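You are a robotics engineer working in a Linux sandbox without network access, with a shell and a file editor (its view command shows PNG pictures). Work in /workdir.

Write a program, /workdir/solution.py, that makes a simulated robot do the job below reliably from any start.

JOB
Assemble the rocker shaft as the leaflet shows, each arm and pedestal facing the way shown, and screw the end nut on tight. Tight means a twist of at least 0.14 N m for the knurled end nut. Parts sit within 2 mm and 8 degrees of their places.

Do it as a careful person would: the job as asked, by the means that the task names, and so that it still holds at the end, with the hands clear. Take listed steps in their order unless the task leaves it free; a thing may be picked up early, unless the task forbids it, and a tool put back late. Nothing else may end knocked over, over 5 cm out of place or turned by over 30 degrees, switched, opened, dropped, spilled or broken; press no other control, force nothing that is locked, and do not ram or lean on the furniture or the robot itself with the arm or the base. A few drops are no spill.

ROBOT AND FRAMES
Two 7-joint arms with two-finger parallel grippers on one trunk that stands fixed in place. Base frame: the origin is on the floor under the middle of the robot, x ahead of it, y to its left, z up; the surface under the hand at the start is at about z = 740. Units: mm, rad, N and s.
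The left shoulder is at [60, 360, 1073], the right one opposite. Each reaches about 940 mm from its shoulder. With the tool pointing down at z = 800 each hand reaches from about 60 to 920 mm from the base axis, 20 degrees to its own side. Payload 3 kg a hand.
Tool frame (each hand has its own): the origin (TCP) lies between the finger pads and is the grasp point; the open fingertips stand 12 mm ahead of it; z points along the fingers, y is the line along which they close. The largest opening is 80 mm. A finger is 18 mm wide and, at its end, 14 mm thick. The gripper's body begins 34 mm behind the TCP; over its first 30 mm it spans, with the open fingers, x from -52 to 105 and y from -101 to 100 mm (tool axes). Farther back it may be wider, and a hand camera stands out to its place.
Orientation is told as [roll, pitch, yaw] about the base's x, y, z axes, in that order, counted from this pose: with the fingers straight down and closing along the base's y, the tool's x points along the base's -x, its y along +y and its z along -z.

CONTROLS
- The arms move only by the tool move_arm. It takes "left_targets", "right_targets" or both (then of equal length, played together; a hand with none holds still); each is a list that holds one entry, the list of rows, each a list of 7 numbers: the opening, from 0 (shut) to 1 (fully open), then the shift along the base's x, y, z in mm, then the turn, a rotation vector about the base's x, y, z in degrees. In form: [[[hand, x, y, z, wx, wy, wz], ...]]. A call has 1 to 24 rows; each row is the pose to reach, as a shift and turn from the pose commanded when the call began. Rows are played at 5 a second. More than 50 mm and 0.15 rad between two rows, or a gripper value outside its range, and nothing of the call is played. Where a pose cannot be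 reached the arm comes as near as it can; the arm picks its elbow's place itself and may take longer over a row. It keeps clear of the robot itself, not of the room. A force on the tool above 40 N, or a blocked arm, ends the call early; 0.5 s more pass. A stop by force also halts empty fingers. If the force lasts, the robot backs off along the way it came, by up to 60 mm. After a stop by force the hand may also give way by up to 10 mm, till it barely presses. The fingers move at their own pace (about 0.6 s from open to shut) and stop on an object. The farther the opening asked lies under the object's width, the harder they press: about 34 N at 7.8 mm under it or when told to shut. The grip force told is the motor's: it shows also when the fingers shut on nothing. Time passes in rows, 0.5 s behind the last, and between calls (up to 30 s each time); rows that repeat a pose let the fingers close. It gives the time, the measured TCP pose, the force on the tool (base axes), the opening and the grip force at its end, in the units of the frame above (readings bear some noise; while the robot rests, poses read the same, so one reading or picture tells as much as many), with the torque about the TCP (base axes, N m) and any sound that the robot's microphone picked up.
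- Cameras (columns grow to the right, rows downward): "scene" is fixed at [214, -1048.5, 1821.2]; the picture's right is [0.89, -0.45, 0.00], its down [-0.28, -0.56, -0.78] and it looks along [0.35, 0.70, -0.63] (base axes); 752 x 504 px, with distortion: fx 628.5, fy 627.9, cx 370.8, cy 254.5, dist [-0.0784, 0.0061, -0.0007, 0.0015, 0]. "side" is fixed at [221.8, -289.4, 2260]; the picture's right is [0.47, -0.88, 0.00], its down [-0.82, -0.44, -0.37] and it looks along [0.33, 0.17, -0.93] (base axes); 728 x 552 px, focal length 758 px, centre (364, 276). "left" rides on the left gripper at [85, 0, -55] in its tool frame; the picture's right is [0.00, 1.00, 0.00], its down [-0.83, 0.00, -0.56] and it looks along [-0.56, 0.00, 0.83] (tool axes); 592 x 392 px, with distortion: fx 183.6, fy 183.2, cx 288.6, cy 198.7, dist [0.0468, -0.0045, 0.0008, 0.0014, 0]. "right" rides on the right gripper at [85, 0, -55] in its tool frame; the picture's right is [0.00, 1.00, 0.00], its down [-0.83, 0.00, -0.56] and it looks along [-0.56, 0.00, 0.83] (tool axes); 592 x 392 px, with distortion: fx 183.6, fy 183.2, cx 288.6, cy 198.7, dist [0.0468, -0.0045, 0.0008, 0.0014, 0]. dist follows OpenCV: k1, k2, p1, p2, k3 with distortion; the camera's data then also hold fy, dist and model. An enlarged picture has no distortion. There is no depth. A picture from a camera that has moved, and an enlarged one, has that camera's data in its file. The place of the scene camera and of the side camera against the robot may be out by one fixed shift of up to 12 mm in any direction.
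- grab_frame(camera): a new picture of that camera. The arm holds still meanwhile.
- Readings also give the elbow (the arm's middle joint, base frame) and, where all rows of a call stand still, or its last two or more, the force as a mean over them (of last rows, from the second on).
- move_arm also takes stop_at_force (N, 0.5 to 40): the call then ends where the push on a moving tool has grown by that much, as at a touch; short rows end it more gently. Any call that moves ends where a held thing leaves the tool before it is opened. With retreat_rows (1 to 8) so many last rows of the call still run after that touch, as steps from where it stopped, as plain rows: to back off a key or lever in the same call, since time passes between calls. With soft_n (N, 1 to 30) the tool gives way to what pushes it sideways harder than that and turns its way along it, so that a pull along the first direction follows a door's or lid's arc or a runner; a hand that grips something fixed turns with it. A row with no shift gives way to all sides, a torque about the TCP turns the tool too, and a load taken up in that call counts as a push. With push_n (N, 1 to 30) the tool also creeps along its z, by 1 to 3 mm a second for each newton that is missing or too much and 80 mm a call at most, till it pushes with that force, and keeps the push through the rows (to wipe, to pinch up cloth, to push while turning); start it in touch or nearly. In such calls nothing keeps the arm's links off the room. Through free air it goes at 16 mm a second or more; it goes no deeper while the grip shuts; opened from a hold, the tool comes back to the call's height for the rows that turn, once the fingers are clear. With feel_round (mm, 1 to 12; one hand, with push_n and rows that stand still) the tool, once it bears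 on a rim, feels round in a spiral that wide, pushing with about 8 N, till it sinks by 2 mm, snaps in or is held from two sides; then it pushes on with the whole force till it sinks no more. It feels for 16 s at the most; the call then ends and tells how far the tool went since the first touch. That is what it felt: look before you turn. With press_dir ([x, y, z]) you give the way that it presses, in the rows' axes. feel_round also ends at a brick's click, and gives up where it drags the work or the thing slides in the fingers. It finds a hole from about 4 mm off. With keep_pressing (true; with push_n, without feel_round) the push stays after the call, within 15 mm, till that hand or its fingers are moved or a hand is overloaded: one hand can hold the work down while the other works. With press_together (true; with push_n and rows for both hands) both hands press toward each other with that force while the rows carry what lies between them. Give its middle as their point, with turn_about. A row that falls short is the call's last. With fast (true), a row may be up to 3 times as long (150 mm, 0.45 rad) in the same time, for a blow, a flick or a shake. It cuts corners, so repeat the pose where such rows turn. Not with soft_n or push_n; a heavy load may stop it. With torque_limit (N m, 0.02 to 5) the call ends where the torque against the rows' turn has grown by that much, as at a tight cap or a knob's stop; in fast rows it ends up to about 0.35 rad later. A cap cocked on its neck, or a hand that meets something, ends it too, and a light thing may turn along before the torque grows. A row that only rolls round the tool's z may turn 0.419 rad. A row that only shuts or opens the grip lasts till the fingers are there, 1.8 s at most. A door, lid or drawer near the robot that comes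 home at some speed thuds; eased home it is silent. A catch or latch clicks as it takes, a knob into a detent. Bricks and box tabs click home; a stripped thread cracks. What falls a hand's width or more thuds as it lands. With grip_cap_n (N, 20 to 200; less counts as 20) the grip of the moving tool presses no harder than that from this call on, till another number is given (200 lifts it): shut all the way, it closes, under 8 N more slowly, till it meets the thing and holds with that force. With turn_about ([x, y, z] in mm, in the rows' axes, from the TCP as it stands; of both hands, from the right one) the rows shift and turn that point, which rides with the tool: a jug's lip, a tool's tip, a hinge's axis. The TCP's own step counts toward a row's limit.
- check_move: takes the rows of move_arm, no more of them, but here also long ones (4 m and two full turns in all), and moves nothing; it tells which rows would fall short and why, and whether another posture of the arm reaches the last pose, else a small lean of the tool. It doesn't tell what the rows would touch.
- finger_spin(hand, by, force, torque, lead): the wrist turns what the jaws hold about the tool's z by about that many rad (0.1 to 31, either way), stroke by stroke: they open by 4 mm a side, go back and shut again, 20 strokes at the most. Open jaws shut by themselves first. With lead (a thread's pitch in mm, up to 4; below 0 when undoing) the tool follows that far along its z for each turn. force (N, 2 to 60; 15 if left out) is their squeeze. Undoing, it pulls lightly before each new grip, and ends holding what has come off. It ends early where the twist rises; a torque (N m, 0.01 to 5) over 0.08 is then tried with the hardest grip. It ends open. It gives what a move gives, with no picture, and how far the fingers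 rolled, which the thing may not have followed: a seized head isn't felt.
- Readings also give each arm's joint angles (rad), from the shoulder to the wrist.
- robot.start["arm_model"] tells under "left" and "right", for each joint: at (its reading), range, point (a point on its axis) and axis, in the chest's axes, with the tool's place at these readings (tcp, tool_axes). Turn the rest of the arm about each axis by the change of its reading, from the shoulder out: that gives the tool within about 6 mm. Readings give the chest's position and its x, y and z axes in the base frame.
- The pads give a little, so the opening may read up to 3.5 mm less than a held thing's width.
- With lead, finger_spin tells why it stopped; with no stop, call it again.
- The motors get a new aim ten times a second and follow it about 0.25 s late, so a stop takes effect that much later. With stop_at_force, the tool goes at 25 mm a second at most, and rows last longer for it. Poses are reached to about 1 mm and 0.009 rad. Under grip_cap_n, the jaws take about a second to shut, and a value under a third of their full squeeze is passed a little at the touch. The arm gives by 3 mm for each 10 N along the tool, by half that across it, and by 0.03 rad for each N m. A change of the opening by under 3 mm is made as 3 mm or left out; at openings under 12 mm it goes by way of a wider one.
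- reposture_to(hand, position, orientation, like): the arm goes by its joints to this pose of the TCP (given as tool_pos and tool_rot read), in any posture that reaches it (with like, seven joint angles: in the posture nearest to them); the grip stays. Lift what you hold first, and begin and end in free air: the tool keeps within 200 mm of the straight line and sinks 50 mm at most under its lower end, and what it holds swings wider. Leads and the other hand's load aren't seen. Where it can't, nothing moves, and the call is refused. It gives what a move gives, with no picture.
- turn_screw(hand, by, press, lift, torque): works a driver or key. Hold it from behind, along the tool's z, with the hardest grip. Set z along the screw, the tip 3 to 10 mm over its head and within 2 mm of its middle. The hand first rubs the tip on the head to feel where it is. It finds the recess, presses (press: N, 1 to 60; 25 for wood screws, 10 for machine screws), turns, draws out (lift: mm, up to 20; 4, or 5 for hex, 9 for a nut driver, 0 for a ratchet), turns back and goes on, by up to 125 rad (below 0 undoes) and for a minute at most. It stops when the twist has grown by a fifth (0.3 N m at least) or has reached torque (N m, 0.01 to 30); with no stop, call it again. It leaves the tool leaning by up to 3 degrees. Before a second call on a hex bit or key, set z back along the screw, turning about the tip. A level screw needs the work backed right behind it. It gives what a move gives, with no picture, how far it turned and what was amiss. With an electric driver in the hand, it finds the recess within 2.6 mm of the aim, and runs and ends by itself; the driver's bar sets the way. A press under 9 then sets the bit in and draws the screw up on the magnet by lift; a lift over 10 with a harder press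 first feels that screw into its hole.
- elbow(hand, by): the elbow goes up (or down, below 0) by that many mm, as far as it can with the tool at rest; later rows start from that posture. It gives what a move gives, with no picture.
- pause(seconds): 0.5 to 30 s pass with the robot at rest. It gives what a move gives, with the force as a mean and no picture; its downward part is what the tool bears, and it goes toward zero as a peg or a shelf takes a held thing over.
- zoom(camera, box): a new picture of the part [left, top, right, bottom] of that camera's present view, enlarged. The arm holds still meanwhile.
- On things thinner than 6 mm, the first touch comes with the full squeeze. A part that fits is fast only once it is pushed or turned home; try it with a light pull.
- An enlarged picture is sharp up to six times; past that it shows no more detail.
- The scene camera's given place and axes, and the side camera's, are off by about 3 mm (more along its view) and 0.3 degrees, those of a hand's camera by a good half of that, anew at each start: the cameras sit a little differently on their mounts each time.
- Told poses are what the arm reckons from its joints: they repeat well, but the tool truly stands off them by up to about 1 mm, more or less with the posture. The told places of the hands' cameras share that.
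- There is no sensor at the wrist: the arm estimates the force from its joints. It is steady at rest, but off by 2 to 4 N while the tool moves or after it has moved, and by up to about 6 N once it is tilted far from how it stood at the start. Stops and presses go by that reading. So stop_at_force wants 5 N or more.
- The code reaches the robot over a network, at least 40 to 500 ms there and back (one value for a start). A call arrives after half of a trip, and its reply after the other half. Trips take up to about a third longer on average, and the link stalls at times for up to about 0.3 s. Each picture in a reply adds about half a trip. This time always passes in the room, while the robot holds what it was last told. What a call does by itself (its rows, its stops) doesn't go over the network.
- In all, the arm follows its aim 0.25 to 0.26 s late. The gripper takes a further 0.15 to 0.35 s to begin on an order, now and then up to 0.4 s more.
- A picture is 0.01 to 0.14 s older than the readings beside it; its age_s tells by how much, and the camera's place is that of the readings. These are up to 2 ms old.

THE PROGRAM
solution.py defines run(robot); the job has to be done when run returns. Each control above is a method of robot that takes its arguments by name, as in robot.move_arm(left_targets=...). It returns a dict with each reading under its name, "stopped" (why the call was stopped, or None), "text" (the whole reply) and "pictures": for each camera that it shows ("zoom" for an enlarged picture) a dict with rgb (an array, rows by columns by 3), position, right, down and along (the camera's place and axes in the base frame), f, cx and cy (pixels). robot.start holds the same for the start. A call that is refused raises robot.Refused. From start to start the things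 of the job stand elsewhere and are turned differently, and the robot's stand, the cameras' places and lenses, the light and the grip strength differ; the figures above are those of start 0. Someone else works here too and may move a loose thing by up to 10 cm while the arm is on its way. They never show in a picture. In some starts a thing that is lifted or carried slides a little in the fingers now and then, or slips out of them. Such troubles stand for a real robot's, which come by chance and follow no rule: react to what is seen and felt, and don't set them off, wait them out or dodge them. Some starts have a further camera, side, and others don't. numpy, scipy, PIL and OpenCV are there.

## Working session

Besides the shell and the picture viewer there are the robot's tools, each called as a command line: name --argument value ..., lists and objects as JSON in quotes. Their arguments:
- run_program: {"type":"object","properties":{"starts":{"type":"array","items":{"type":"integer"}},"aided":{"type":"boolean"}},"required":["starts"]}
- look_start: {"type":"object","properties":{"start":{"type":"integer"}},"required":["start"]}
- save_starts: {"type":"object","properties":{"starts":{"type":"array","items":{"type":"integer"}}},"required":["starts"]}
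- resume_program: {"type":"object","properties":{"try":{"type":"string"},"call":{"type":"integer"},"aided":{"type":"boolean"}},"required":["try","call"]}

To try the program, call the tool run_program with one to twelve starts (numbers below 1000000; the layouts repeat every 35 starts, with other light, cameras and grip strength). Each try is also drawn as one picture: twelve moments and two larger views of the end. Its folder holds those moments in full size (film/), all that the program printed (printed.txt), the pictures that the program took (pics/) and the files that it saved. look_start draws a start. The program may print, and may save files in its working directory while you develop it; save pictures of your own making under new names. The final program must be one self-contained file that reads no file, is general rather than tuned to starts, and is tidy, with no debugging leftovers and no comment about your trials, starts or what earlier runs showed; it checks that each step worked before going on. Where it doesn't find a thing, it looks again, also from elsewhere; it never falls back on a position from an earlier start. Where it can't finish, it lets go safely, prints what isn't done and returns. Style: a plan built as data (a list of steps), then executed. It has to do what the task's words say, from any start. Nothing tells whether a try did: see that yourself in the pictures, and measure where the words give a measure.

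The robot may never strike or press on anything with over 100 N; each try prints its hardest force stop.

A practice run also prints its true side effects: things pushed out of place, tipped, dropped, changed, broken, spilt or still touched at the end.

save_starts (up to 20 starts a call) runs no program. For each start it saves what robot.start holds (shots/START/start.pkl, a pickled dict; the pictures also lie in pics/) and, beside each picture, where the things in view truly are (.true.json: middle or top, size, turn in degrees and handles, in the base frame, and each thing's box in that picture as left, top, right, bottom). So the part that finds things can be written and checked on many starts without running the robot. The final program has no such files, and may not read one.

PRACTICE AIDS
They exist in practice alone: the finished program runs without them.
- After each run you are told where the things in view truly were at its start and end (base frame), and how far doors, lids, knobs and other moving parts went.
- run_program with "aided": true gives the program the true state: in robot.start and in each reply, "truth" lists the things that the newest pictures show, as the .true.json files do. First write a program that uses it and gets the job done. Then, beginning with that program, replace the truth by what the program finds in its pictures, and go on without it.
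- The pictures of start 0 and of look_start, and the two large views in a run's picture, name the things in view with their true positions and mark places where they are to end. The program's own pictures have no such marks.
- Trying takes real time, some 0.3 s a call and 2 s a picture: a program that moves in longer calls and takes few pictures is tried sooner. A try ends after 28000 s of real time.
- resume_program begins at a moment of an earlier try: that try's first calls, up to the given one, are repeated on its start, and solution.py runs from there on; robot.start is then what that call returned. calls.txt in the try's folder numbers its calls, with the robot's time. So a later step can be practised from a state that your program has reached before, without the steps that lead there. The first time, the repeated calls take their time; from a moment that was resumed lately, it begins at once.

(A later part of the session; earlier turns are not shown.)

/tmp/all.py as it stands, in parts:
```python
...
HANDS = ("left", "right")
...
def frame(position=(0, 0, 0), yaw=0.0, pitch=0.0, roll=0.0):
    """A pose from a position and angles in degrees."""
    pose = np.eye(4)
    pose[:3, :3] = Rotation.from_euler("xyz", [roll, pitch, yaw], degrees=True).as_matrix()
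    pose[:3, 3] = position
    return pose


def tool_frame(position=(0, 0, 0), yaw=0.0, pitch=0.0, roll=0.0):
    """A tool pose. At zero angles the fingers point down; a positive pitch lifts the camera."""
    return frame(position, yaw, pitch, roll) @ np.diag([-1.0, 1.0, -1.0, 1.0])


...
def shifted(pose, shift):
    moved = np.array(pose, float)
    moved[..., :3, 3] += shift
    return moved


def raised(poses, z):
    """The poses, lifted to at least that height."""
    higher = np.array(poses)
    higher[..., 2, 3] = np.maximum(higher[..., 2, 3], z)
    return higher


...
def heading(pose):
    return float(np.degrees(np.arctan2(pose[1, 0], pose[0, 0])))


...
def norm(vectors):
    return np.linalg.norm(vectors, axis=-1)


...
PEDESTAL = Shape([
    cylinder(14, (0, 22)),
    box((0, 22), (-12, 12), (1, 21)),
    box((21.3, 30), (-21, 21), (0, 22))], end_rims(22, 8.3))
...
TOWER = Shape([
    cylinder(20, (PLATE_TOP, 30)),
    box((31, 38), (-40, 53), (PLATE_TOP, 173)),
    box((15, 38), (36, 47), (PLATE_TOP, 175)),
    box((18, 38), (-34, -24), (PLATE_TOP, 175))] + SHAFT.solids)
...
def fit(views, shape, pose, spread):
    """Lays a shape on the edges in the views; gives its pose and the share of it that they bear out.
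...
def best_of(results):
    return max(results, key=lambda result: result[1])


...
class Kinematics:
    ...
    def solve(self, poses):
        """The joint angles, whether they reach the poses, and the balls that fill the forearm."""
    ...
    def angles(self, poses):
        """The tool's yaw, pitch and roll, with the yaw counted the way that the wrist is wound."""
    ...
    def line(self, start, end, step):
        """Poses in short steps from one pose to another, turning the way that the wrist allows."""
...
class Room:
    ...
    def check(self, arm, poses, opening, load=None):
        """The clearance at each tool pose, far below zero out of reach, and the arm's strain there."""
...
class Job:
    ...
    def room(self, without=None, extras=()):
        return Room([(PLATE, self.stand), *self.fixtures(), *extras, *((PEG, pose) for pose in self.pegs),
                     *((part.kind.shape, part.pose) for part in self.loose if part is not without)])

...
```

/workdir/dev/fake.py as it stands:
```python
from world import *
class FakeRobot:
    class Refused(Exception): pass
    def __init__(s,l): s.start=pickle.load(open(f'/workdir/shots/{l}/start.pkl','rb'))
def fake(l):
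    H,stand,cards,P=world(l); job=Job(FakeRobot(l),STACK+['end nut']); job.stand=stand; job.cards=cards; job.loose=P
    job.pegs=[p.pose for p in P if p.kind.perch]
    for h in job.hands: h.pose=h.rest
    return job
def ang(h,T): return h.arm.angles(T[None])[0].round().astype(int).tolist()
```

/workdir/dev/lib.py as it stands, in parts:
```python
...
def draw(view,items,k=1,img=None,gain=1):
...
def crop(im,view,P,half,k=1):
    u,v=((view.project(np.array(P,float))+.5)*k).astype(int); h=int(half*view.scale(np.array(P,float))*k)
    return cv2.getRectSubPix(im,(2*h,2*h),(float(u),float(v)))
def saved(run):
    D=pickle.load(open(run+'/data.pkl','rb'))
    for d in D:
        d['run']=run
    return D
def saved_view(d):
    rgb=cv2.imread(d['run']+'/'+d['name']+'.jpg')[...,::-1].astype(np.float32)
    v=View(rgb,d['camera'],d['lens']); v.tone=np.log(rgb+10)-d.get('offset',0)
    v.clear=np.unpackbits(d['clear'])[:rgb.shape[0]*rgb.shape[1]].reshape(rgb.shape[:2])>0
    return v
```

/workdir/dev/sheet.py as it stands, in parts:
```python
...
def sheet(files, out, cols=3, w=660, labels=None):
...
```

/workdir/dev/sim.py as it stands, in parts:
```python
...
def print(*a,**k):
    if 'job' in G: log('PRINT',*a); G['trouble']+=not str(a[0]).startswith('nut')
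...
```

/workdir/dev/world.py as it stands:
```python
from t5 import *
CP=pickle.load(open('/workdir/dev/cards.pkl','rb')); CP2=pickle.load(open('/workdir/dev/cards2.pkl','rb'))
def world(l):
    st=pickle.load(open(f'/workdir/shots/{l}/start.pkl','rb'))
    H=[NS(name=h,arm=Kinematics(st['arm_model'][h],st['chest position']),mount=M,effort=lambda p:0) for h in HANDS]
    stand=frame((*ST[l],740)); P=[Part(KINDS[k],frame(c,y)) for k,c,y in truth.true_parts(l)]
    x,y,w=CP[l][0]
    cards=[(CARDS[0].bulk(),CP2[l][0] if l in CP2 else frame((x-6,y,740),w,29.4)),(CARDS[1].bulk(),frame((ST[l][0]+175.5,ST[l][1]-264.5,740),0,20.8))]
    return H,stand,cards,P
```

View /tmp/a.png

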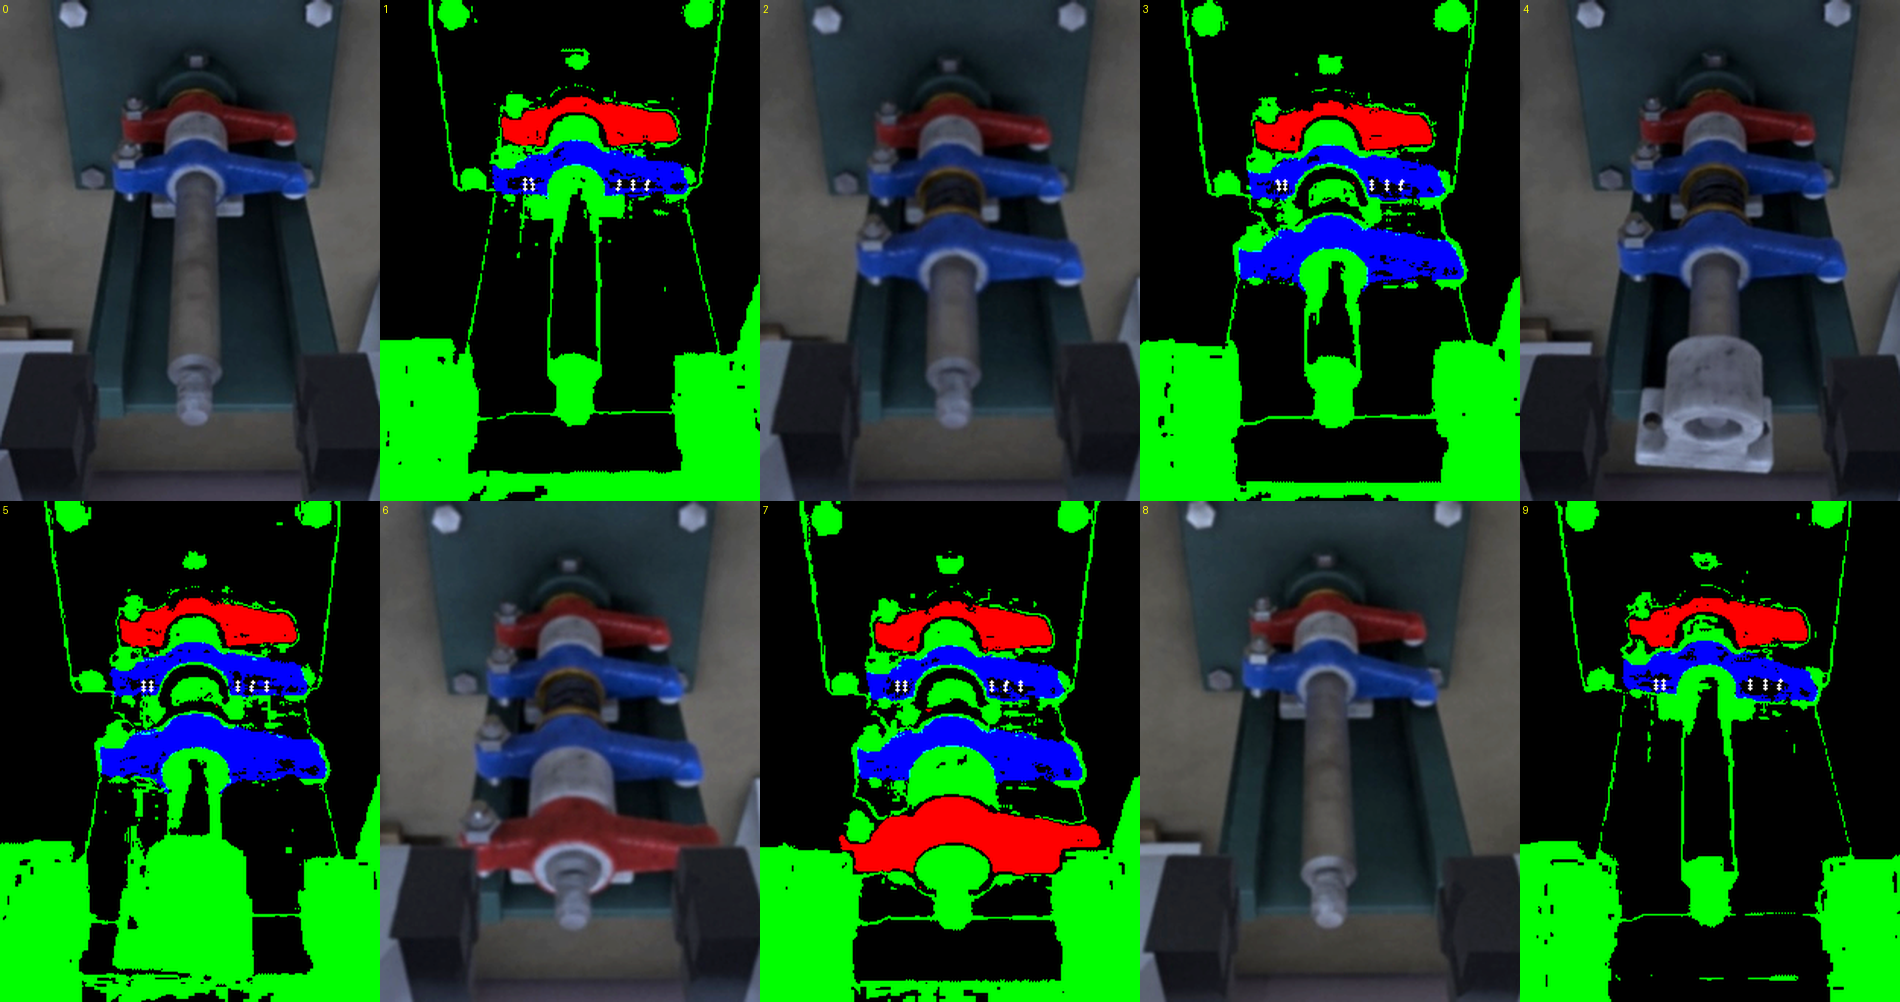

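```bash
cd /workdir/dev; cat > t29.py <<'E'
from fake import *
ims=[]
D=saved('../runs/017_start109')
d=[d for d in D if d['name'][:4]=='v040'][0]; v=saved_view(d); print(d['stand'][:3,3],heading(d['stand']))
print([(t['name'],t['centre'],t['yaw'],t['tilt']) for t in d['truth'] if norm(np.array(t['centre'][:2])-d['stand'][:2,3])<25])
R=[fit([v],PEDESTAL,frame((670,20,z),y),(1,1,3,2,2,4)) for z in range(905,930,4) for y in (-8,0,8)]
for p,s in sorted(R,key=lambda r:-r[1])[:4]: print(p[:3,3].round(1),Rotation.from_matrix(p[:3,:3]).as_euler('ZYX',degrees=True).round(1),round(s,2))
p=best_of(R)[0]
ims.append(crop(draw(v,[(PEDESTAL,p),(TOWER,frame((670,20,740)),(255,0,0))],3,gain=1.5),v,(675,20,920),50,3))
d=[d for d in D if d['name'][:4]=='v039'][0]; v=saved_view(d)
ims.append(crop(draw(v,[(PEDESTAL,d['tool']@d['held']),(TOWER,frame((670,20,740)),(255,0,0))],2,gain=1.5),v,(d['tool']@d['held'])[:3,3],50,2))
d=[d for d in D if d['name'][:4]=='v037'][0]; v=saved_view(d)
ims.append(crop(draw(v,[(TOWER,frame((670,20,740)),(255,0,0))],3,gain=2),v,(675,20,920),50,3))
sheet(ims,'/tmp/a.png',3,640)
E
OMP_NUM_THREADS=1 python3 t29.py; grep -h "stand (" ../runs/017_*/log.txt | cut -c1-45 | awk '{print $4}' | uniq; grep -h "TAKE pedestal" -A9 ../runs/017_start109/log.txt | cut -c1-120 | head -12
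```

```text
[671.21053863  19.86837035 740.        ] -0.5777215228899603
[('shaft washer', [670.0, 20.0, 775.0], -101.0, 0), ('shaft pedestal', [679.0, 21.0, 962.0], -90.0, 0), ('blue rocker arm', [668.0, 26.0, 826.0], -90.0, 0), ('spacer spring', [670.0, 21.0, 850.0], 124.0, 0), ('shaft washer', [670.0, 21.0, 863.0], -100.0, 0), ('blue rocker arm', [668.0, 27.0, 874.0], -91.0, 0), ('shaft pedestal', [678.0, 20.0, 806.0], -89.0, 0), ('red rocker arm', [668.0, 26.0, 786.0], -89.0, 0), ('shaft washer', [670.0, 20.0, 836.0], 147.0, 0), ('shaft washer', [670.0, 20.0, 775.0], -101.0, 0), ('shaft pedestal', [679.0, 19.0, 929.0], -97.0, 11), ('blue rocker arm', [668.0, 26.0, 826.0], -90.0, 0), ('spacer spring', [670.0, 21.0, 850.0], 124.0, 0), ('shaft washer', [670.0, 21.0, 863.0], -100.0, 0), ('blue rocker arm', [668.0, 27.0, 874.0], -91.0, 0), ('shaft pedestal', [678.0, 20.0, 806.0], -89.0, 0), ('red rocker arm', [668.0, 26.0, 786.0], -89.0, 0), ('shaft washer', [670.0, 20.0, 836.0], 147.0, 0)]
[670.7  19.7 914.8] [-7.3 -0.6  0.3] 0.8
[670.4  19.7 914.9] [-7.  -0.8  0.4] 0.8
[670.4  19.7 915. ] [-7.2 -0.6  0.3] 0.8
[670.4  19.7 914.8] [-6.7 -0.9  0.6] 0.79
(770.5,-79.0,740.0|-1,0,0)
(770.4,-79.3,740.0|0,-0,-0)
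(719.0,-30.4,740.0|-0,-0,-0)
(770.4,-29.7,740.0|-0,0,0)
(671.2,19.9,740.0|-1,-0,-0)
(670.2,69.5,740.0|-0,-0,0)
(719.7,18.9,740.0|0,-0,-0)
(670.5,19.9,740.0|-0,-0,-0)
(671.3,120.0,740.0|0,-0,-0)
(671.5,-79.6,740.0|-0,-0,0)
(721.1,-29.6,740.0|0,0,-0)
(670.3,70.4,740.0|-0,-0,0)
 266 c182 TAKE pedestal left (556.3,-100.9,759.0|175,0,0) open 44.0 cost 4.4 to (671.2,19.9,927.0|-1,-0,-0)
 275 c187   width 27.6
 288 c192   load v019_load [-1.2  0.   0.5] [-0.1  0.1  0.3] share 0.95
 292 c194   let go (670.3,19.9,928.1|-0,-0,-1) (671.6,19.7,908.6|-1,-0,-0) F [-1.2, 1.3, -2.6]
 294 c195    heard: heard: thud
 299 c198    reposture_to []
 300 c200   seat v020_stand pedestal 0 [0.8 0.7 0.4 0.3 0.2 0.3 0.3 0.4]
 305 c202    reposture_to []
 307 c207   saw v021_top
 307 c207 look_over [648. 361. 740.]
--
 508 c339 TAKE pedestal left (758.6,180.1,759.0|-14,0,0) open 44.0 cost 5.6 to (671.2,19.9,927.0|179,0,0)
```

View /tmp/a.png

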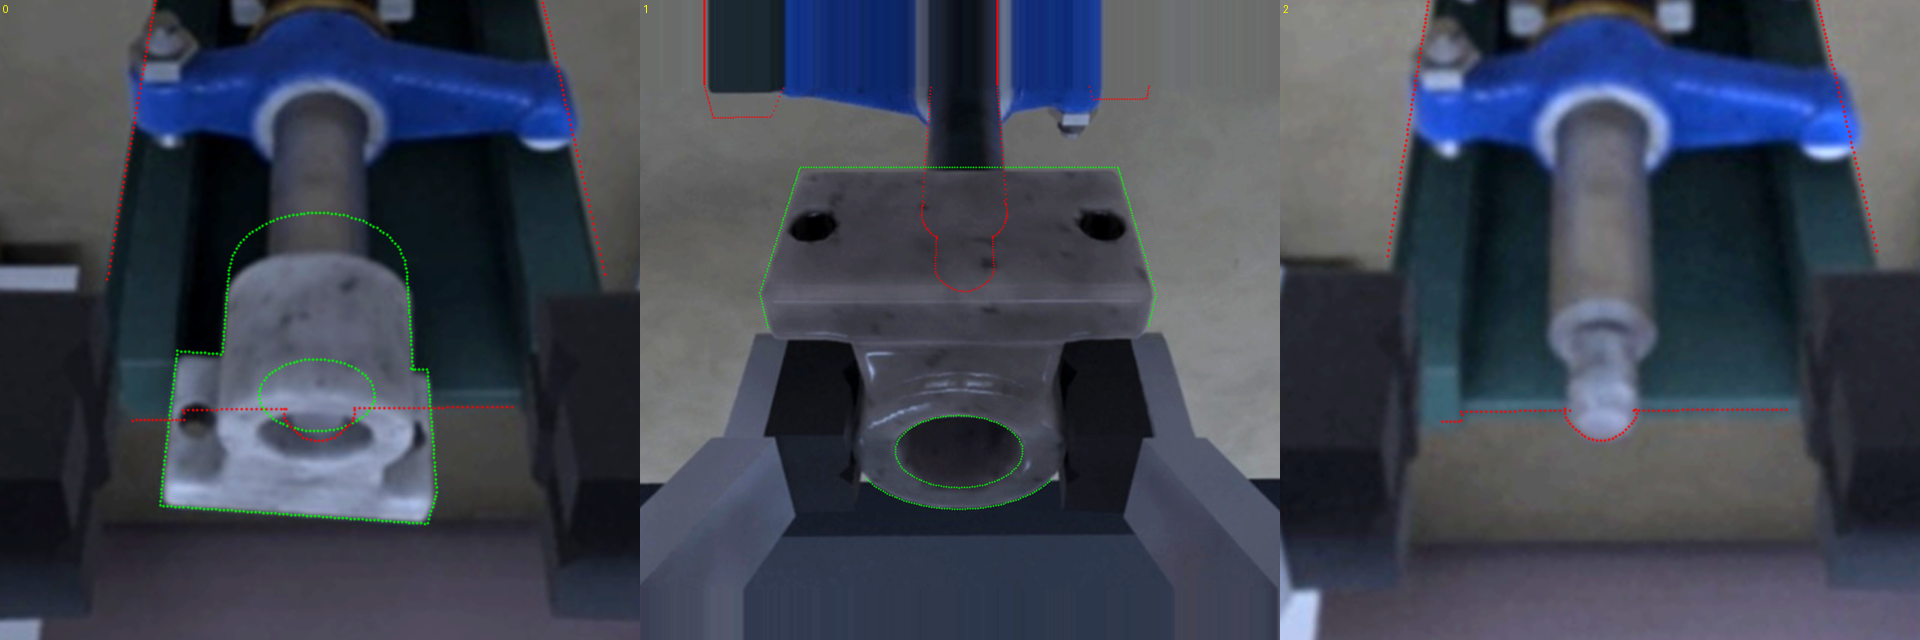

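```bash
cd /workdir; for s in 106 111 114; do echo == $s; grep -A14 "TAKE end nut" runs/017_start$s/log.txt | cut -c1-420 | tail -22; done
```

```text
== 106
 518 c357 TAKE end nut right (566.0,-116.6,758.0|0,0,0) open 42.0 cost 5.3 to (770.4,-79.3,960.0|0,-0,-0)
 528 c362   width 25.2
 533 c365   load v045_load [-0.9  0.  -0.2] [-0.  -1.6  0.1] share 0.95
 599 c368    finger_spin ['fingers rolled: 17.104', 'strokes: 6']
 661 c369    finger_spin ['fingers rolled: 15.708', 'strokes: 6']
 706 c370    stop: finger_spin the twist at the wrist rose to the torque asked for ('r', [770.1, -78.6, 944.9], [0.1, 1.3, 0.1])
 706 c370    finger_spin ['fingers rolled: 4.782', 'strokes: 5', 'stopped: the twist at the wrist rose to the torque asked for']
 706 c370 PRINT nut at 927.0652717629645
 711 c374   seat v046_stand end nut 0 [1.  1.  0.5 0.6 0.6 0.8]
 718 c378    reposture_to []
 719 c379 PRINT Done: the rocker shaft is assembled and its nut is tight.
== 111
 234 c137 TAKE pedestal left (832.8,214.8,759.0|2,0,0) open 44.0 cost 4.3 to (540.0,-100.0,759.0|2,0,0)
 245 c142   width 27.3
 257 c146   let go (540.7,-100.5,759.1|2,0,0) (540.7,-100.4,740.1|-178,0,-0) F [-0.7, 0.3, 1.0]
 270 c151    reposture_to []
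 272 c156   saw v013_top end nut(844.4,99.3,740.0|-0,-0,-0)err(0.4,-1.7,0|-0)
 272 c156 SLIDE end nut left (833.6,148.1,774.7|18,-12,6) [-55.  46.   0.] cost 5.4 clear 6
 281 c159    stop: move_arm stopped in row 7 (left hand): the force on the tool changed by as much as was asked; the c ('l', [834.5, 147.9, 776.3], [-0.4, 1.2, 0.9])
 294 c163    reposture_to []
 301 c166    reposture_to []
--
 750 c433 TAKE end nut left (791.6,143.3,758.0|12,0,0) open 42.0 cost 4.3 to (719.7,18.9,960.0|12,-0,-0)
 761 c438   width 25.0
 766 c441   load v048_load [-0.8  0.   0.1] [-0.1 -1.6 -0. ] share 0.94
 769 c443    stop: move_arm stopped in row 7 (left hand): the force on the tool changed by as much as was asked; the c ('l', [720.0, 19.1, 952.4], [1.0, 0.5, 2.5])
 834 c444    finger_spin ['fingers rolled: 19.897', 'strokes: 7']
 898 c445    finger_spin ['fingers rolled: 15.708', 'strokes: 6']
 925 c446    stop: finger_spin the twist at the wrist rose to the torque asked for ('l', [720.1, 19.3, 946.6], [-0.4, 1.1, 0.1])
 925 c446    finger_spin ['fingers rolled: 2.112', 'strokes: 3', 'stopped: the twist at the wrist rose to the torque asked for']
 925 c446 PRINT nut at 928.5116736873854
 935 c451   seat v049_stand end nut 0 [1.  1.  0.5 0.3 0.4 0.5]
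 941 c453    reposture_to []
 945 c456 PRINT Done: the rocker shaft is assembled and its nut is tight.
== 114
 654 c417 TAKE end nut right (823.7,-336.4,758.0|0,0,0) open 42.0 cost 3.9 to (671.5,-79.6,960.0|-0,-0,0)
 664 c422   width 25.1
 671 c426   load v050_load [-0.8  0.  -0.3] [-0.  -2.1  0. ] share 0.95
 736 c429    finger_spin ['fingers rolled: 17.104', 'strokes: 6']
 798 c430    finger_spin ['fingers rolled: 15.708', 'strokes: 6']
 855 c431    stop: finger_spin the twist at the wrist rose to the torque asked for ('r', [670.3, -79.7, 945.4], [-1.2, -0.1, -0.1])
 855 c431    finger_spin ['fingers rolled: 7.697', 'strokes: 6', 'stopped: the twist at the wrist rose to the torque asked for']
 855 c431 PRINT nut at 927.6870009709097
 861 c434    reposture_to []
 862 c436   seat v051_stand end nut 0 [1.  1.  0.5 0.3 0.5 0.7]
 869 c440    reposture_to []
 870 c441 PRINT Done: the rocker shaft is assembled and its nut is tight.
```

```bash
cd /workdir; grep -n -B7 -A6 "did not shut" runs/017_start111/log.txt | cut -c1-230; echo; sed -n '/TAKE red arm/,$p' runs/017_start113/log.txt | grep -v reposture | cut -c1-210 | head -75
```

```text
3-  22 c30    reposture_to []
4-  27 c33    reposture_to []
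5-  34 c37    reposture_to []
6-  41 c40    reposture_to []
7-  42 c42 stand (719.7,18.9,740.0|0,-0,-0) cards ['(867.6,333.3,740.0|-6,29,-0)', '(898.5,-243.7,740.0|0,21,0)'] 12
8-  54 c48   saw v005_top end nut(823.3,-23.9,740.0|-0,-0,-0)err(-0.7,0.1,0|0)
9-  54 c48 TAKE end nut right (821.6,-28.5,764.5|-84,30,14) open 42.0 cost 11.0 to (464.6,-21.7,764.5|6,30,-0)
10:  70 c54 PRINT make_room - the jaws did not shut on the end nut
11-  70 c54 RECOVER ['(399.7,519.9,1099.6|-0,0,-0)', '(821.4,-28.6,764.6|-84,30,14)']
12-  81 c56 stand (719.7,18.9,740.0|0,-0,-0) cards ['(867.6,333.3,740.0|-6,29,-0)', '(898.5,-243.7,740.0|0,21,0)'] 12
13-  84 c60   saw v006_top
14-  84 c60 look_over [823. -24. 740.]
15-  99 c70   saw v007_top washer(720.3,-179.7,755.0|0,0,0)err(-0.7,0.3,-0|-0) washer(690.3,-123.1,755.0|0,-0,0)err(-1.7,-0.1,-0|-0) end nut(841.7,41.3,740.0|0,-0,0)err(-1.3,-0.7,-0|0)
16- 108 c72    reposture_to []
--
21- 144 c90   let go (461.5,-19.9,759.6|-12,10,-0) (460.1,-19.6,739.7|-60,-0,-0) F [0.4, 0.8, 3.5]
22- 160 c96    reposture_to []
23- 161 c103   saw v009_top end nut(842.3,39.8,740.0|-0,-0,0)err(-0.7,-2.2,0|0)
24- 161 c103 SLIDE end nut left (871.0,33.0,803.7|54,24,-48) [-15.  83.   0.] cost 12.7 clear 4
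25- 177 c107    stop: move_arm stopped in row 7 (left hand): the force on the tool changed by as much as was asked; the c ('l', [871.5, 32.8, 804.8], [-1.6, 0.3, 2.5])
26- 194 c117   saw v010_top end nut(831.5,121.4,740.0|0,-0,0)err(0.5,-1.6,0|0)
27- 194 c117 TAKE end nut left (830.6,123.4,762.6|24,0,-14) open 42.0 cost 7.4 to (540.2,-97.8,762.6|-6,0,0)
28: 212 c123 PRINT make_room - the jaws did not shut on the end nut
29- 212 c123 RECOVER ['(831.3,123.6,766.6|24,-0,-14)', '(399.9,-520.8,1100.1|-0,-0,0)']
30- 224 c125 stand (719.7,18.9,740.0|0,-0,-0) cards ['(867.6,333.3,740.0|-6,29,-0)', '(898.5,-243.7,740.0|0,21,0)'] 12
31- 226 c131   saw v011_top end nut(845.1,99.8,740.0|-0,-0,0)err(1.1,-1.2,0|-0)
32- 234 c137   saw v012_top pedestal(832.8,214.8,740.0|-178,0,-0)err(0.8,-1.3,0|1)
33- 234 c137 TAKE pedestal left (832.8,214.8,759.0|2,0,0) open 44.0 cost 4.3 to (540.0,-100.0,759.0|2,0,0)
34- 245 c142   width 27.3

 132 c94 TAKE red arm left (700.1,294.8,756.0|-168,0,0) open 42.0 cost 6.8 to (671.3,120.0,931.0|-90,-0,0)
 143 c99   width 25.3
 151 c103   load v010_load [ 0.9  0.  -0.9] [ 0.1 -1.2  1.2] share 0.90
 155 c105    stop: move_arm stopped in row 10 (left hand): the force on the tool changed by as much as was asked; the  ('l', [670.7, 119.0, 939.8], [0.4, -1.1, 0.9])
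 157 c107   load v011_load [ 0.1  0.  -0.4] [ 0.4  0.9 -0.1] share 0.91
 161 c109    stop: move_arm stopped in row 10 (left hand): the force on the tool changed by as much as was asked; the  ('l', [670.7, 118.8, 939.6], [-0.9, -0.6, -1.1])
 163 c111   load v012_load [-0.1  0.  -0.2] [ 0.3  1.4 -0.2] share 0.89
 167 c113    stop: move_arm stopped in row 10 (left hand): the force on the tool changed by as much as was asked; the  ('l', [670.8, 119.0, 939.7], [-0.1, -0.9, 0.3])
 169 c114 PRINT thread red arm - the red arm does not go on the shaft
 169 c114 RECOVER ['(671.8,118.9,966.3|-89,-1,1)', '(400.1,-519.5,1100.4|-0,0,-0)']
 180 c119   let go (421.0,-121.7,754.7|-76,-1,1) (420.9,-120.8,740.2|13,-0,-0) F [-0.1, 0.0, 1.6]
 193 c126   seat v013_stand red arm None [0. 0. 0. 0. 0. 0. 0. 0.]
 201 c133   saw v014_top red arm(420.5,-120.9,740.0|13,0,-0)err(-0.1,0.7,0|0)
 201 c133 TAKE red arm left (420.5,-120.9,756.0|-77,0,0) open 42.0 cost 7.9 to (671.3,120.0,931.0|-90,-0,0)
 212 c138   width 25.3
 220 c142   load v015_load [ 0.2  0.  -1.1] [ 0.2 -0.9  0.8] share 0.91
 224 c144    stop: move_arm stopped in row 10 (left hand): the force on the tool changed by as much as was asked; the  ('l', [671.2, 119.4, 940.2], [0.6, -0.5, -2.1])
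 226 c146   load v016_load [-0.2  0.1 -0.6] [ 0.3  3.3 -0.7] share 0.90
 230 c148    stop: move_arm stopped in row 10 (left hand): the force on the tool changed by as much as was asked; the  ('l', [670.6, 119.8, 939.2], [-0.1, -1.1, -2.1])
 232 c150   load v017_load [-0.1  0.  -0.3] [ 0.3  2.6 -0.5] share 0.90
 236 c152    stop: move_arm stopped in row 10 (left hand): the force on the tool changed by as much as was asked; the  ('l', [670.0, 120.1, 938.5], [-2.8, 0.1, -1.9])
 238 c153 PRINT thread red arm - the red arm does not go on the shaft
 238 c153 RECOVER ['(671.3,120.5,966.4|-90,-5,1)', '(400.1,-519.5,1100.4|-0,0,-0)']
 251 c159    stop: move_arm stopped in row 8 (left hand): the force on the tool changed by as much as was asked; the c ('l', [421.0, -121.1, 754.5], [-0.8, -0.2, 0.2])
 251 c159   let go (421.0,-121.1,754.5|133,-5,1) (420.9,-121.2,740.6|-136,-0,0) F [-0.8, -0.2, 0.2]
 269 c167   seat v018_stand red arm None [0. 0. 0. 0. 0. 0. 0. 0.]
 285 c177   saw v019_top red arm(485.8,130.0,740.0|-20,-0,0)err(0.0,-0.3,0|1)
 285 c177 TAKE red arm right (485.8,130.0,756.0|70,0,0) open 42.0 cost 7.3 to (671.3,120.0,931.0|90,0,-0)
 297 c182   width 25.3
 302 c185   load v020_load [ 0.5 -0.2 -0.1] [ 0.3 -0.7  0. ] share 0.87
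 306 c187    stop: move_arm stopped in row 10 (right hand): the force on the tool changed by as much as was asked; the ('r', [670.7, 120.6, 940.5], [0.1, 1.5, -1.1])
 308 c189   load v021_load [-0.1 -0.  -0.2] [-0.2  1.5  0.3] share 0.88
 312 c191    stop: move_arm stopped in row 10 (right hand): the force on the tool changed by as much as was asked; the ('r', [670.5, 120.9, 940.1], [-0.5, -0.8, 1.0])
 314 c193   load v022_load [-0.1 -0.  -0.2] [-0.2  3.4  0.8] share 0.87
 319 c195   let go (670.3,119.9,930.3|92,-4,-0) (670.6,119.6,914.8|1,0,0) F [0.2, -0.1, 1.8]
 320 c196    heard: heard: thud
 327 c200   seat v023_stand red arm 0 [1.  1.  0.8 0.5 0.1 0.  0.  0. ]
 332 c206   saw v024_top pedestal(563.9,38.3,740.0|3,0,-0)err(-0.1,-0.3,-0|0)
 332 c206 TAKE pedestal right (563.9,38.3,759.0|3,0,0) open 44.0 cost 4.6 to (671.3,120.0,927.0|0,-0,-0)
 342 c211   width 27.5
 347 c214   load v025_load [-1.1 -0.1  0.7] [ 0.3 -0.5 -0.3] share 0.95
 352 c216   let go (669.9,120.3,927.4|0,1,0) (670.8,120.2,907.7|0,0,0) F [-2.3, -0.7, 2.2]
 354 c217    heard: heard: thud
 358 c221   seat v026_stand pedestal 0 [1.  0.9 0.7 0.5 0.5 0.5 0.5 0.5]
 363 c227   saw v027_top blue arm(795.1,40.3,740.0|-78,-0,0)err(-0.2,-0.2,0|0)
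 363 c227 TAKE blue arm right (792.9,39.9,757.2|12,-18,0) open 42.0 cost 9.5 to (671.3,117.8,932.2|90,-18,-0)
 373 c232   width 25.2
 381 c236   load v028_load [ 0.3 -0.1  0. ] [ 0.3 -1.1 -0.4] share 0.91
 385 c238   let go (670.6,117.9,932.8|90,-17,0) (670.7,119.8,915.5|0,-0,0) F [-3.4, -1.9, 4.2]
 394 c243   seat v029_stand blue arm None [0.4 0.2 0.2 0.1 0.1 0.  0.  0. ]
 400 c249   saw v030_top washer(686.6,-114.1,755.0|-0,0,-0)err(-0.4,-0.1,-0|-0)
 400 c249 TAKE washer right (686.6,-114.1,763.0|-0,0,0) open 44.0 cost 4.9 to (671.3,120.0,916.0|0,-0,-0)
 410 c254   width 27.1
 418 c258   load v031_load [-0.5 -0.1  0.1] [ 0.1 -0.1 -0.1] share 0.96
 423 c260   let go (670.2,120.0,915.9|-0,0,0) (670.7,119.9,907.8|0,0,0) F [-4.1, -1.4, 2.9]
 429 c265   seat v032_stand washer 0 [1.  0.9 0.4 0.3 0.2 0.1 0.  0. ]
 446 c275   saw v033_top spring(601.7,-72.1,739.7|0,0,0)err(-0.3,-0.1,-0|0)
 446 c275 TAKE spring left (601.7,-72.1,759.7|0,0,0) open 39.0 cost 4.8 to (671.3,120.0,928.0|0,-0,-0)
 456 c280   width 21.8
 459 c281    stop: move_arm stopped in row 10 (left hand): the held thing left the tool; the commanded pose is now the ('l', [626.8, -1.8, 920.3], [-0.3, -0.9, -1.4])
 459 c281    heard: heard: thud
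 459 c281 PRINT thread spring - the spring slipped from the fingers
 459 c281 RECOVER ['(626.8,-1.8,920.3|0,-0,-0)', '(399.3,-519.5,1100.5|0,0,0)']
 467 c286   seat v034_stand spring None [0. 0. 0. 0. 0. 0. 0. 0.]
 467 c286 look_over [627.  -2. 740.]
 470 c294   saw v035_top washer(746.8,-112.2,755.0|0,0,0)err(-0.2,-0.2,-0|0) washer(745.4,-48.2,755.0|-0,0,0)err(0.4,-0.2,0|-0) end nut(506.7,-36.3,740.0|-0,-0,-0)err(-0.3,0.7,0|-0) spring(492.8,-20.5,751.4|178
 485 c304   saw v036_top end nut(506.7,-36.6,740.0|-0,0,-0)err(-0.3,0.4,0|-0) spring(493.8,-20.2,751.4|-178,90,0)UPSET89err(12.8,0.8,12|0)
 485 c304 TAKE spring left (484.2,-20.5,759.0|-178,-18,0) open 39.0 cost 10.9 to (420.0,47.7,754.3|90,74,0)
 497 c309   width 21.8
 516 c315    stop: move_arm stopped in row 2 (left hand): the force on the tool changed by as much as was asked; the c ('l', [420.7, 46.8, 778.0], [-0.9, 2.8, 1.9])
 516 c315 PRINT thread spring - the spring did not reach the table
 516 c315 RECOVER ['(420.7,46.8,778.0|90,74,-0)', '(399.3,-519.5,1100.5|0,0,0)']
 541 c320    stop: move_arm stopped in row 18 (left hand): the held thing left the tool; the commanded pose is now the ('l', [482.1, 121.6, 784.2], [-0.8, 0.0, 0.0])
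 541 c320 PRINT thread spring - the spring slipped from the fingers
 541 c320 RECOVER ['(482.1,121.6,784.2|-149,-18,0)', '(399.3,-519.5,1100.5|0,0,0)']
```

```bash
cd /workdir/dev; cat /tmp/sim_3_0.txt | head -3; cat > t30.py <<'E'
from fake import *
def show(l,hn,a,b,opening):
    job=fake(l); h=job.hands[HANDS.index(hn)]; room=job.room(); arm=h.arm
    for z in (860,995):
        L=np.array([raised(a,z),*arm.line(raised(a,z),raised(b,z),15)]); J,ok,_=arm.solve(L); c=room.check(arm,L,opening)[0]
        print(z,c.round().astype(int)); print(J[::4,3:].round(2).tolist())
    print(arm.angles(np.array([a,b])),arm.low.round(2),arm.high.round(2))
    for f in (0,1):
        e=np.array([a,b]); mid=shifted(e,(540,e[:,1,3].mean(),1070)-e[:,:3,3]); L=arm.line(mid[f],raised(e[f],1070),15); print(room.check(arm,L,opening)[0].round().astype(int), arm.solve(L)[0][::6,3:].round(2).tolist())
show(3,'right',tool_frame((770,-127,940),30),tool_frame((850,-86,790),-120,42,-13),40)
show(0,'right',tool_frame((821,-173,940),0),tool_frame((868.8,-156.8,792),-126,51,-12),80)
E
OMP_NUM_THREADS=1 python3 t30.py
```

```text
ASIDE spring right (82,-56,764|-121,42,-13) cost 18.2 clear 5 20 (-305,32,763|-1,42,-0)
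ASIDE spring right (82,-57,764|-121,42,-13) cost 18.2 clear 5 20 (-305,32,763|-1,42,-0)
ASIDE spring right (82,-57,764|-121,42,-13) cost 18.1 clear 5 20 (-305,32,763|-1,42,-0)
860 [ 20  20  20  20  18  15  14  12 -99 -99 -99 -99 -99 -99 -99 -99 -99 -99
 -99 -99 -99 -99 -99 -99 -99 -99 -99 -99 -99 -99 -99 -99   4   6   8   8]
[[1.26, -0.0, 1.11, -0.21], [1.03, -0.02, 1.29, 0.1], [0.47, 0.02, 1.63, 0.39], [0.47, 0.09, 1.69, 0.66], [0.47, 0.21, 1.71, 0.92], [0.47, 0.34, 1.68, 1.17], [0.47, 0.48, 1.59, 1.4], [0.47, 0.61, 1.45, 1.6], [0.69, 0.75, 1.18, 1.71]]
995 [ 20  20  20  20  20  20  20 -99 -99 -99 -99 -99 -99 -99 -99 -99 -99 -99
 -99 -99 -99 -99 -99 -99 -99 -99 -99 -99 -99 -99 -99 -99  20  20  20  20]
[[1.2, -0.0, 1.22, -0.21], [0.92, -0.02, 1.43, 0.1], [0.47, 0.02, 1.73, 0.39], [0.47, 0.1, 1.79, 0.67], [0.47, 0.21, 1.82, 0.95], [0.47, 0.35, 1.8, 1.21], [0.47, 0.48, 1.72, 1.46], [0.47, 0.6, 1.58, 1.68], [0.65, 0.71, 1.33, 1.83]]
[[  30.    0.    0.]
 [-120.   42.  -13.]] [-2.78 -1.65 -2.78  0.6  -2.78  0.25 -3.57] [2.78 1.65 2.78 2.96 2.78 3.04 2.  ]
[20 20 20 20 20 20 20 20 20 20 20 20 20 20 20 20] [[2.04, 0.0, 1.08, -0.05], [1.74, 0.0, 1.15, -0.13], [1.34, -0.0, 1.28, -0.18]]
[20 20 20 20 20 20 20 20 20 20 20 20 20 20 20 20 20 20 20 20 20] [[2.31, 1.02, 0.77, 1.65], [2.01, 0.96, 0.83, 1.68], [1.65, 0.89, 0.92, 1.76], [1.16, 0.81, 1.07, 1.89]]
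860 [ 16  16  17 -99 -99 -99 -99 -99 -99 -99 -99 -99 -99 -99 -99 -99 -99 -99
 -99 -99 -99 -99 -99 -99 -99 -99 -99  18  15  14  14  15  16]
[[0.94, -0.0, 1.25, 0.24], [0.47, 0.03, 1.57, 0.51], [0.47, 0.11, 1.64, 0.75], [0.47, 0.24, 1.68, 0.99], [0.47, 0.38, 1.65, 1.2], [0.47, 0.54, 1.57, 1.4], [0.47, 0.69, 1.43, 1.56], [0.8, 0.88, 1.14, 1.56], [1.08, 1.16, 0.86, 1.48]]
995 [ 20  20 -99 -99 -99 -99 -99 -99 -99 -99 -99 -99 -99 -99 -99 -99 -99 -99
 -99 -99 -99 -99 -99 -99 -99 -99 -99  20  20  20  20  20  20]
[[0.83, -0.0, 1.38, 0.24], [0.47, 0.03, 1.66, 0.51], [0.47, 0.12, 1.74, 0.76], [0.47, 0.24, 1.78, 1.01], [0.47, 0.39, 1.77, 1.25], [0.47, 0.54, 1.69, 1.46], [0.47, 0.68, 1.55, 1.64], [0.82, 0.83, 1.25, 1.69], [1.15, 1.05, 0.93, 1.65]]
[[ 7.10542736e-15  0.00000000e+00  0.00000000e+00]
 [-1.26000000e+02  5.10000000e+01 -1.20000000e+01]] [-2.78 -1.65 -2.78  0.6  -2.78  0.25 -3.57] [2.78 1.65 2.78 2.96 2.78 3.04 2.  ]
[ 20  20  20  20  20  20  20  20  20  20  20  20  20  20  20  20  20  20
 -99] [[2.13, 0.0, 1.06, 0.37], [1.81, 0.0, 1.13, 0.32], [1.4, -0.0, 1.26, 0.27], [0.47, 0.0, 1.64, 0.24]]
[20 20 20 20 20 20 20 20 20 20 20 20 20 20 20 20 20 20 20 20 20 20] [[2.43, 1.28, 0.75, 1.4], [2.14, 1.22, 0.79, 1.44], [1.81, 1.14, 0.85, 1.52], [1.39, 1.04, 0.93, 1.66]]
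```

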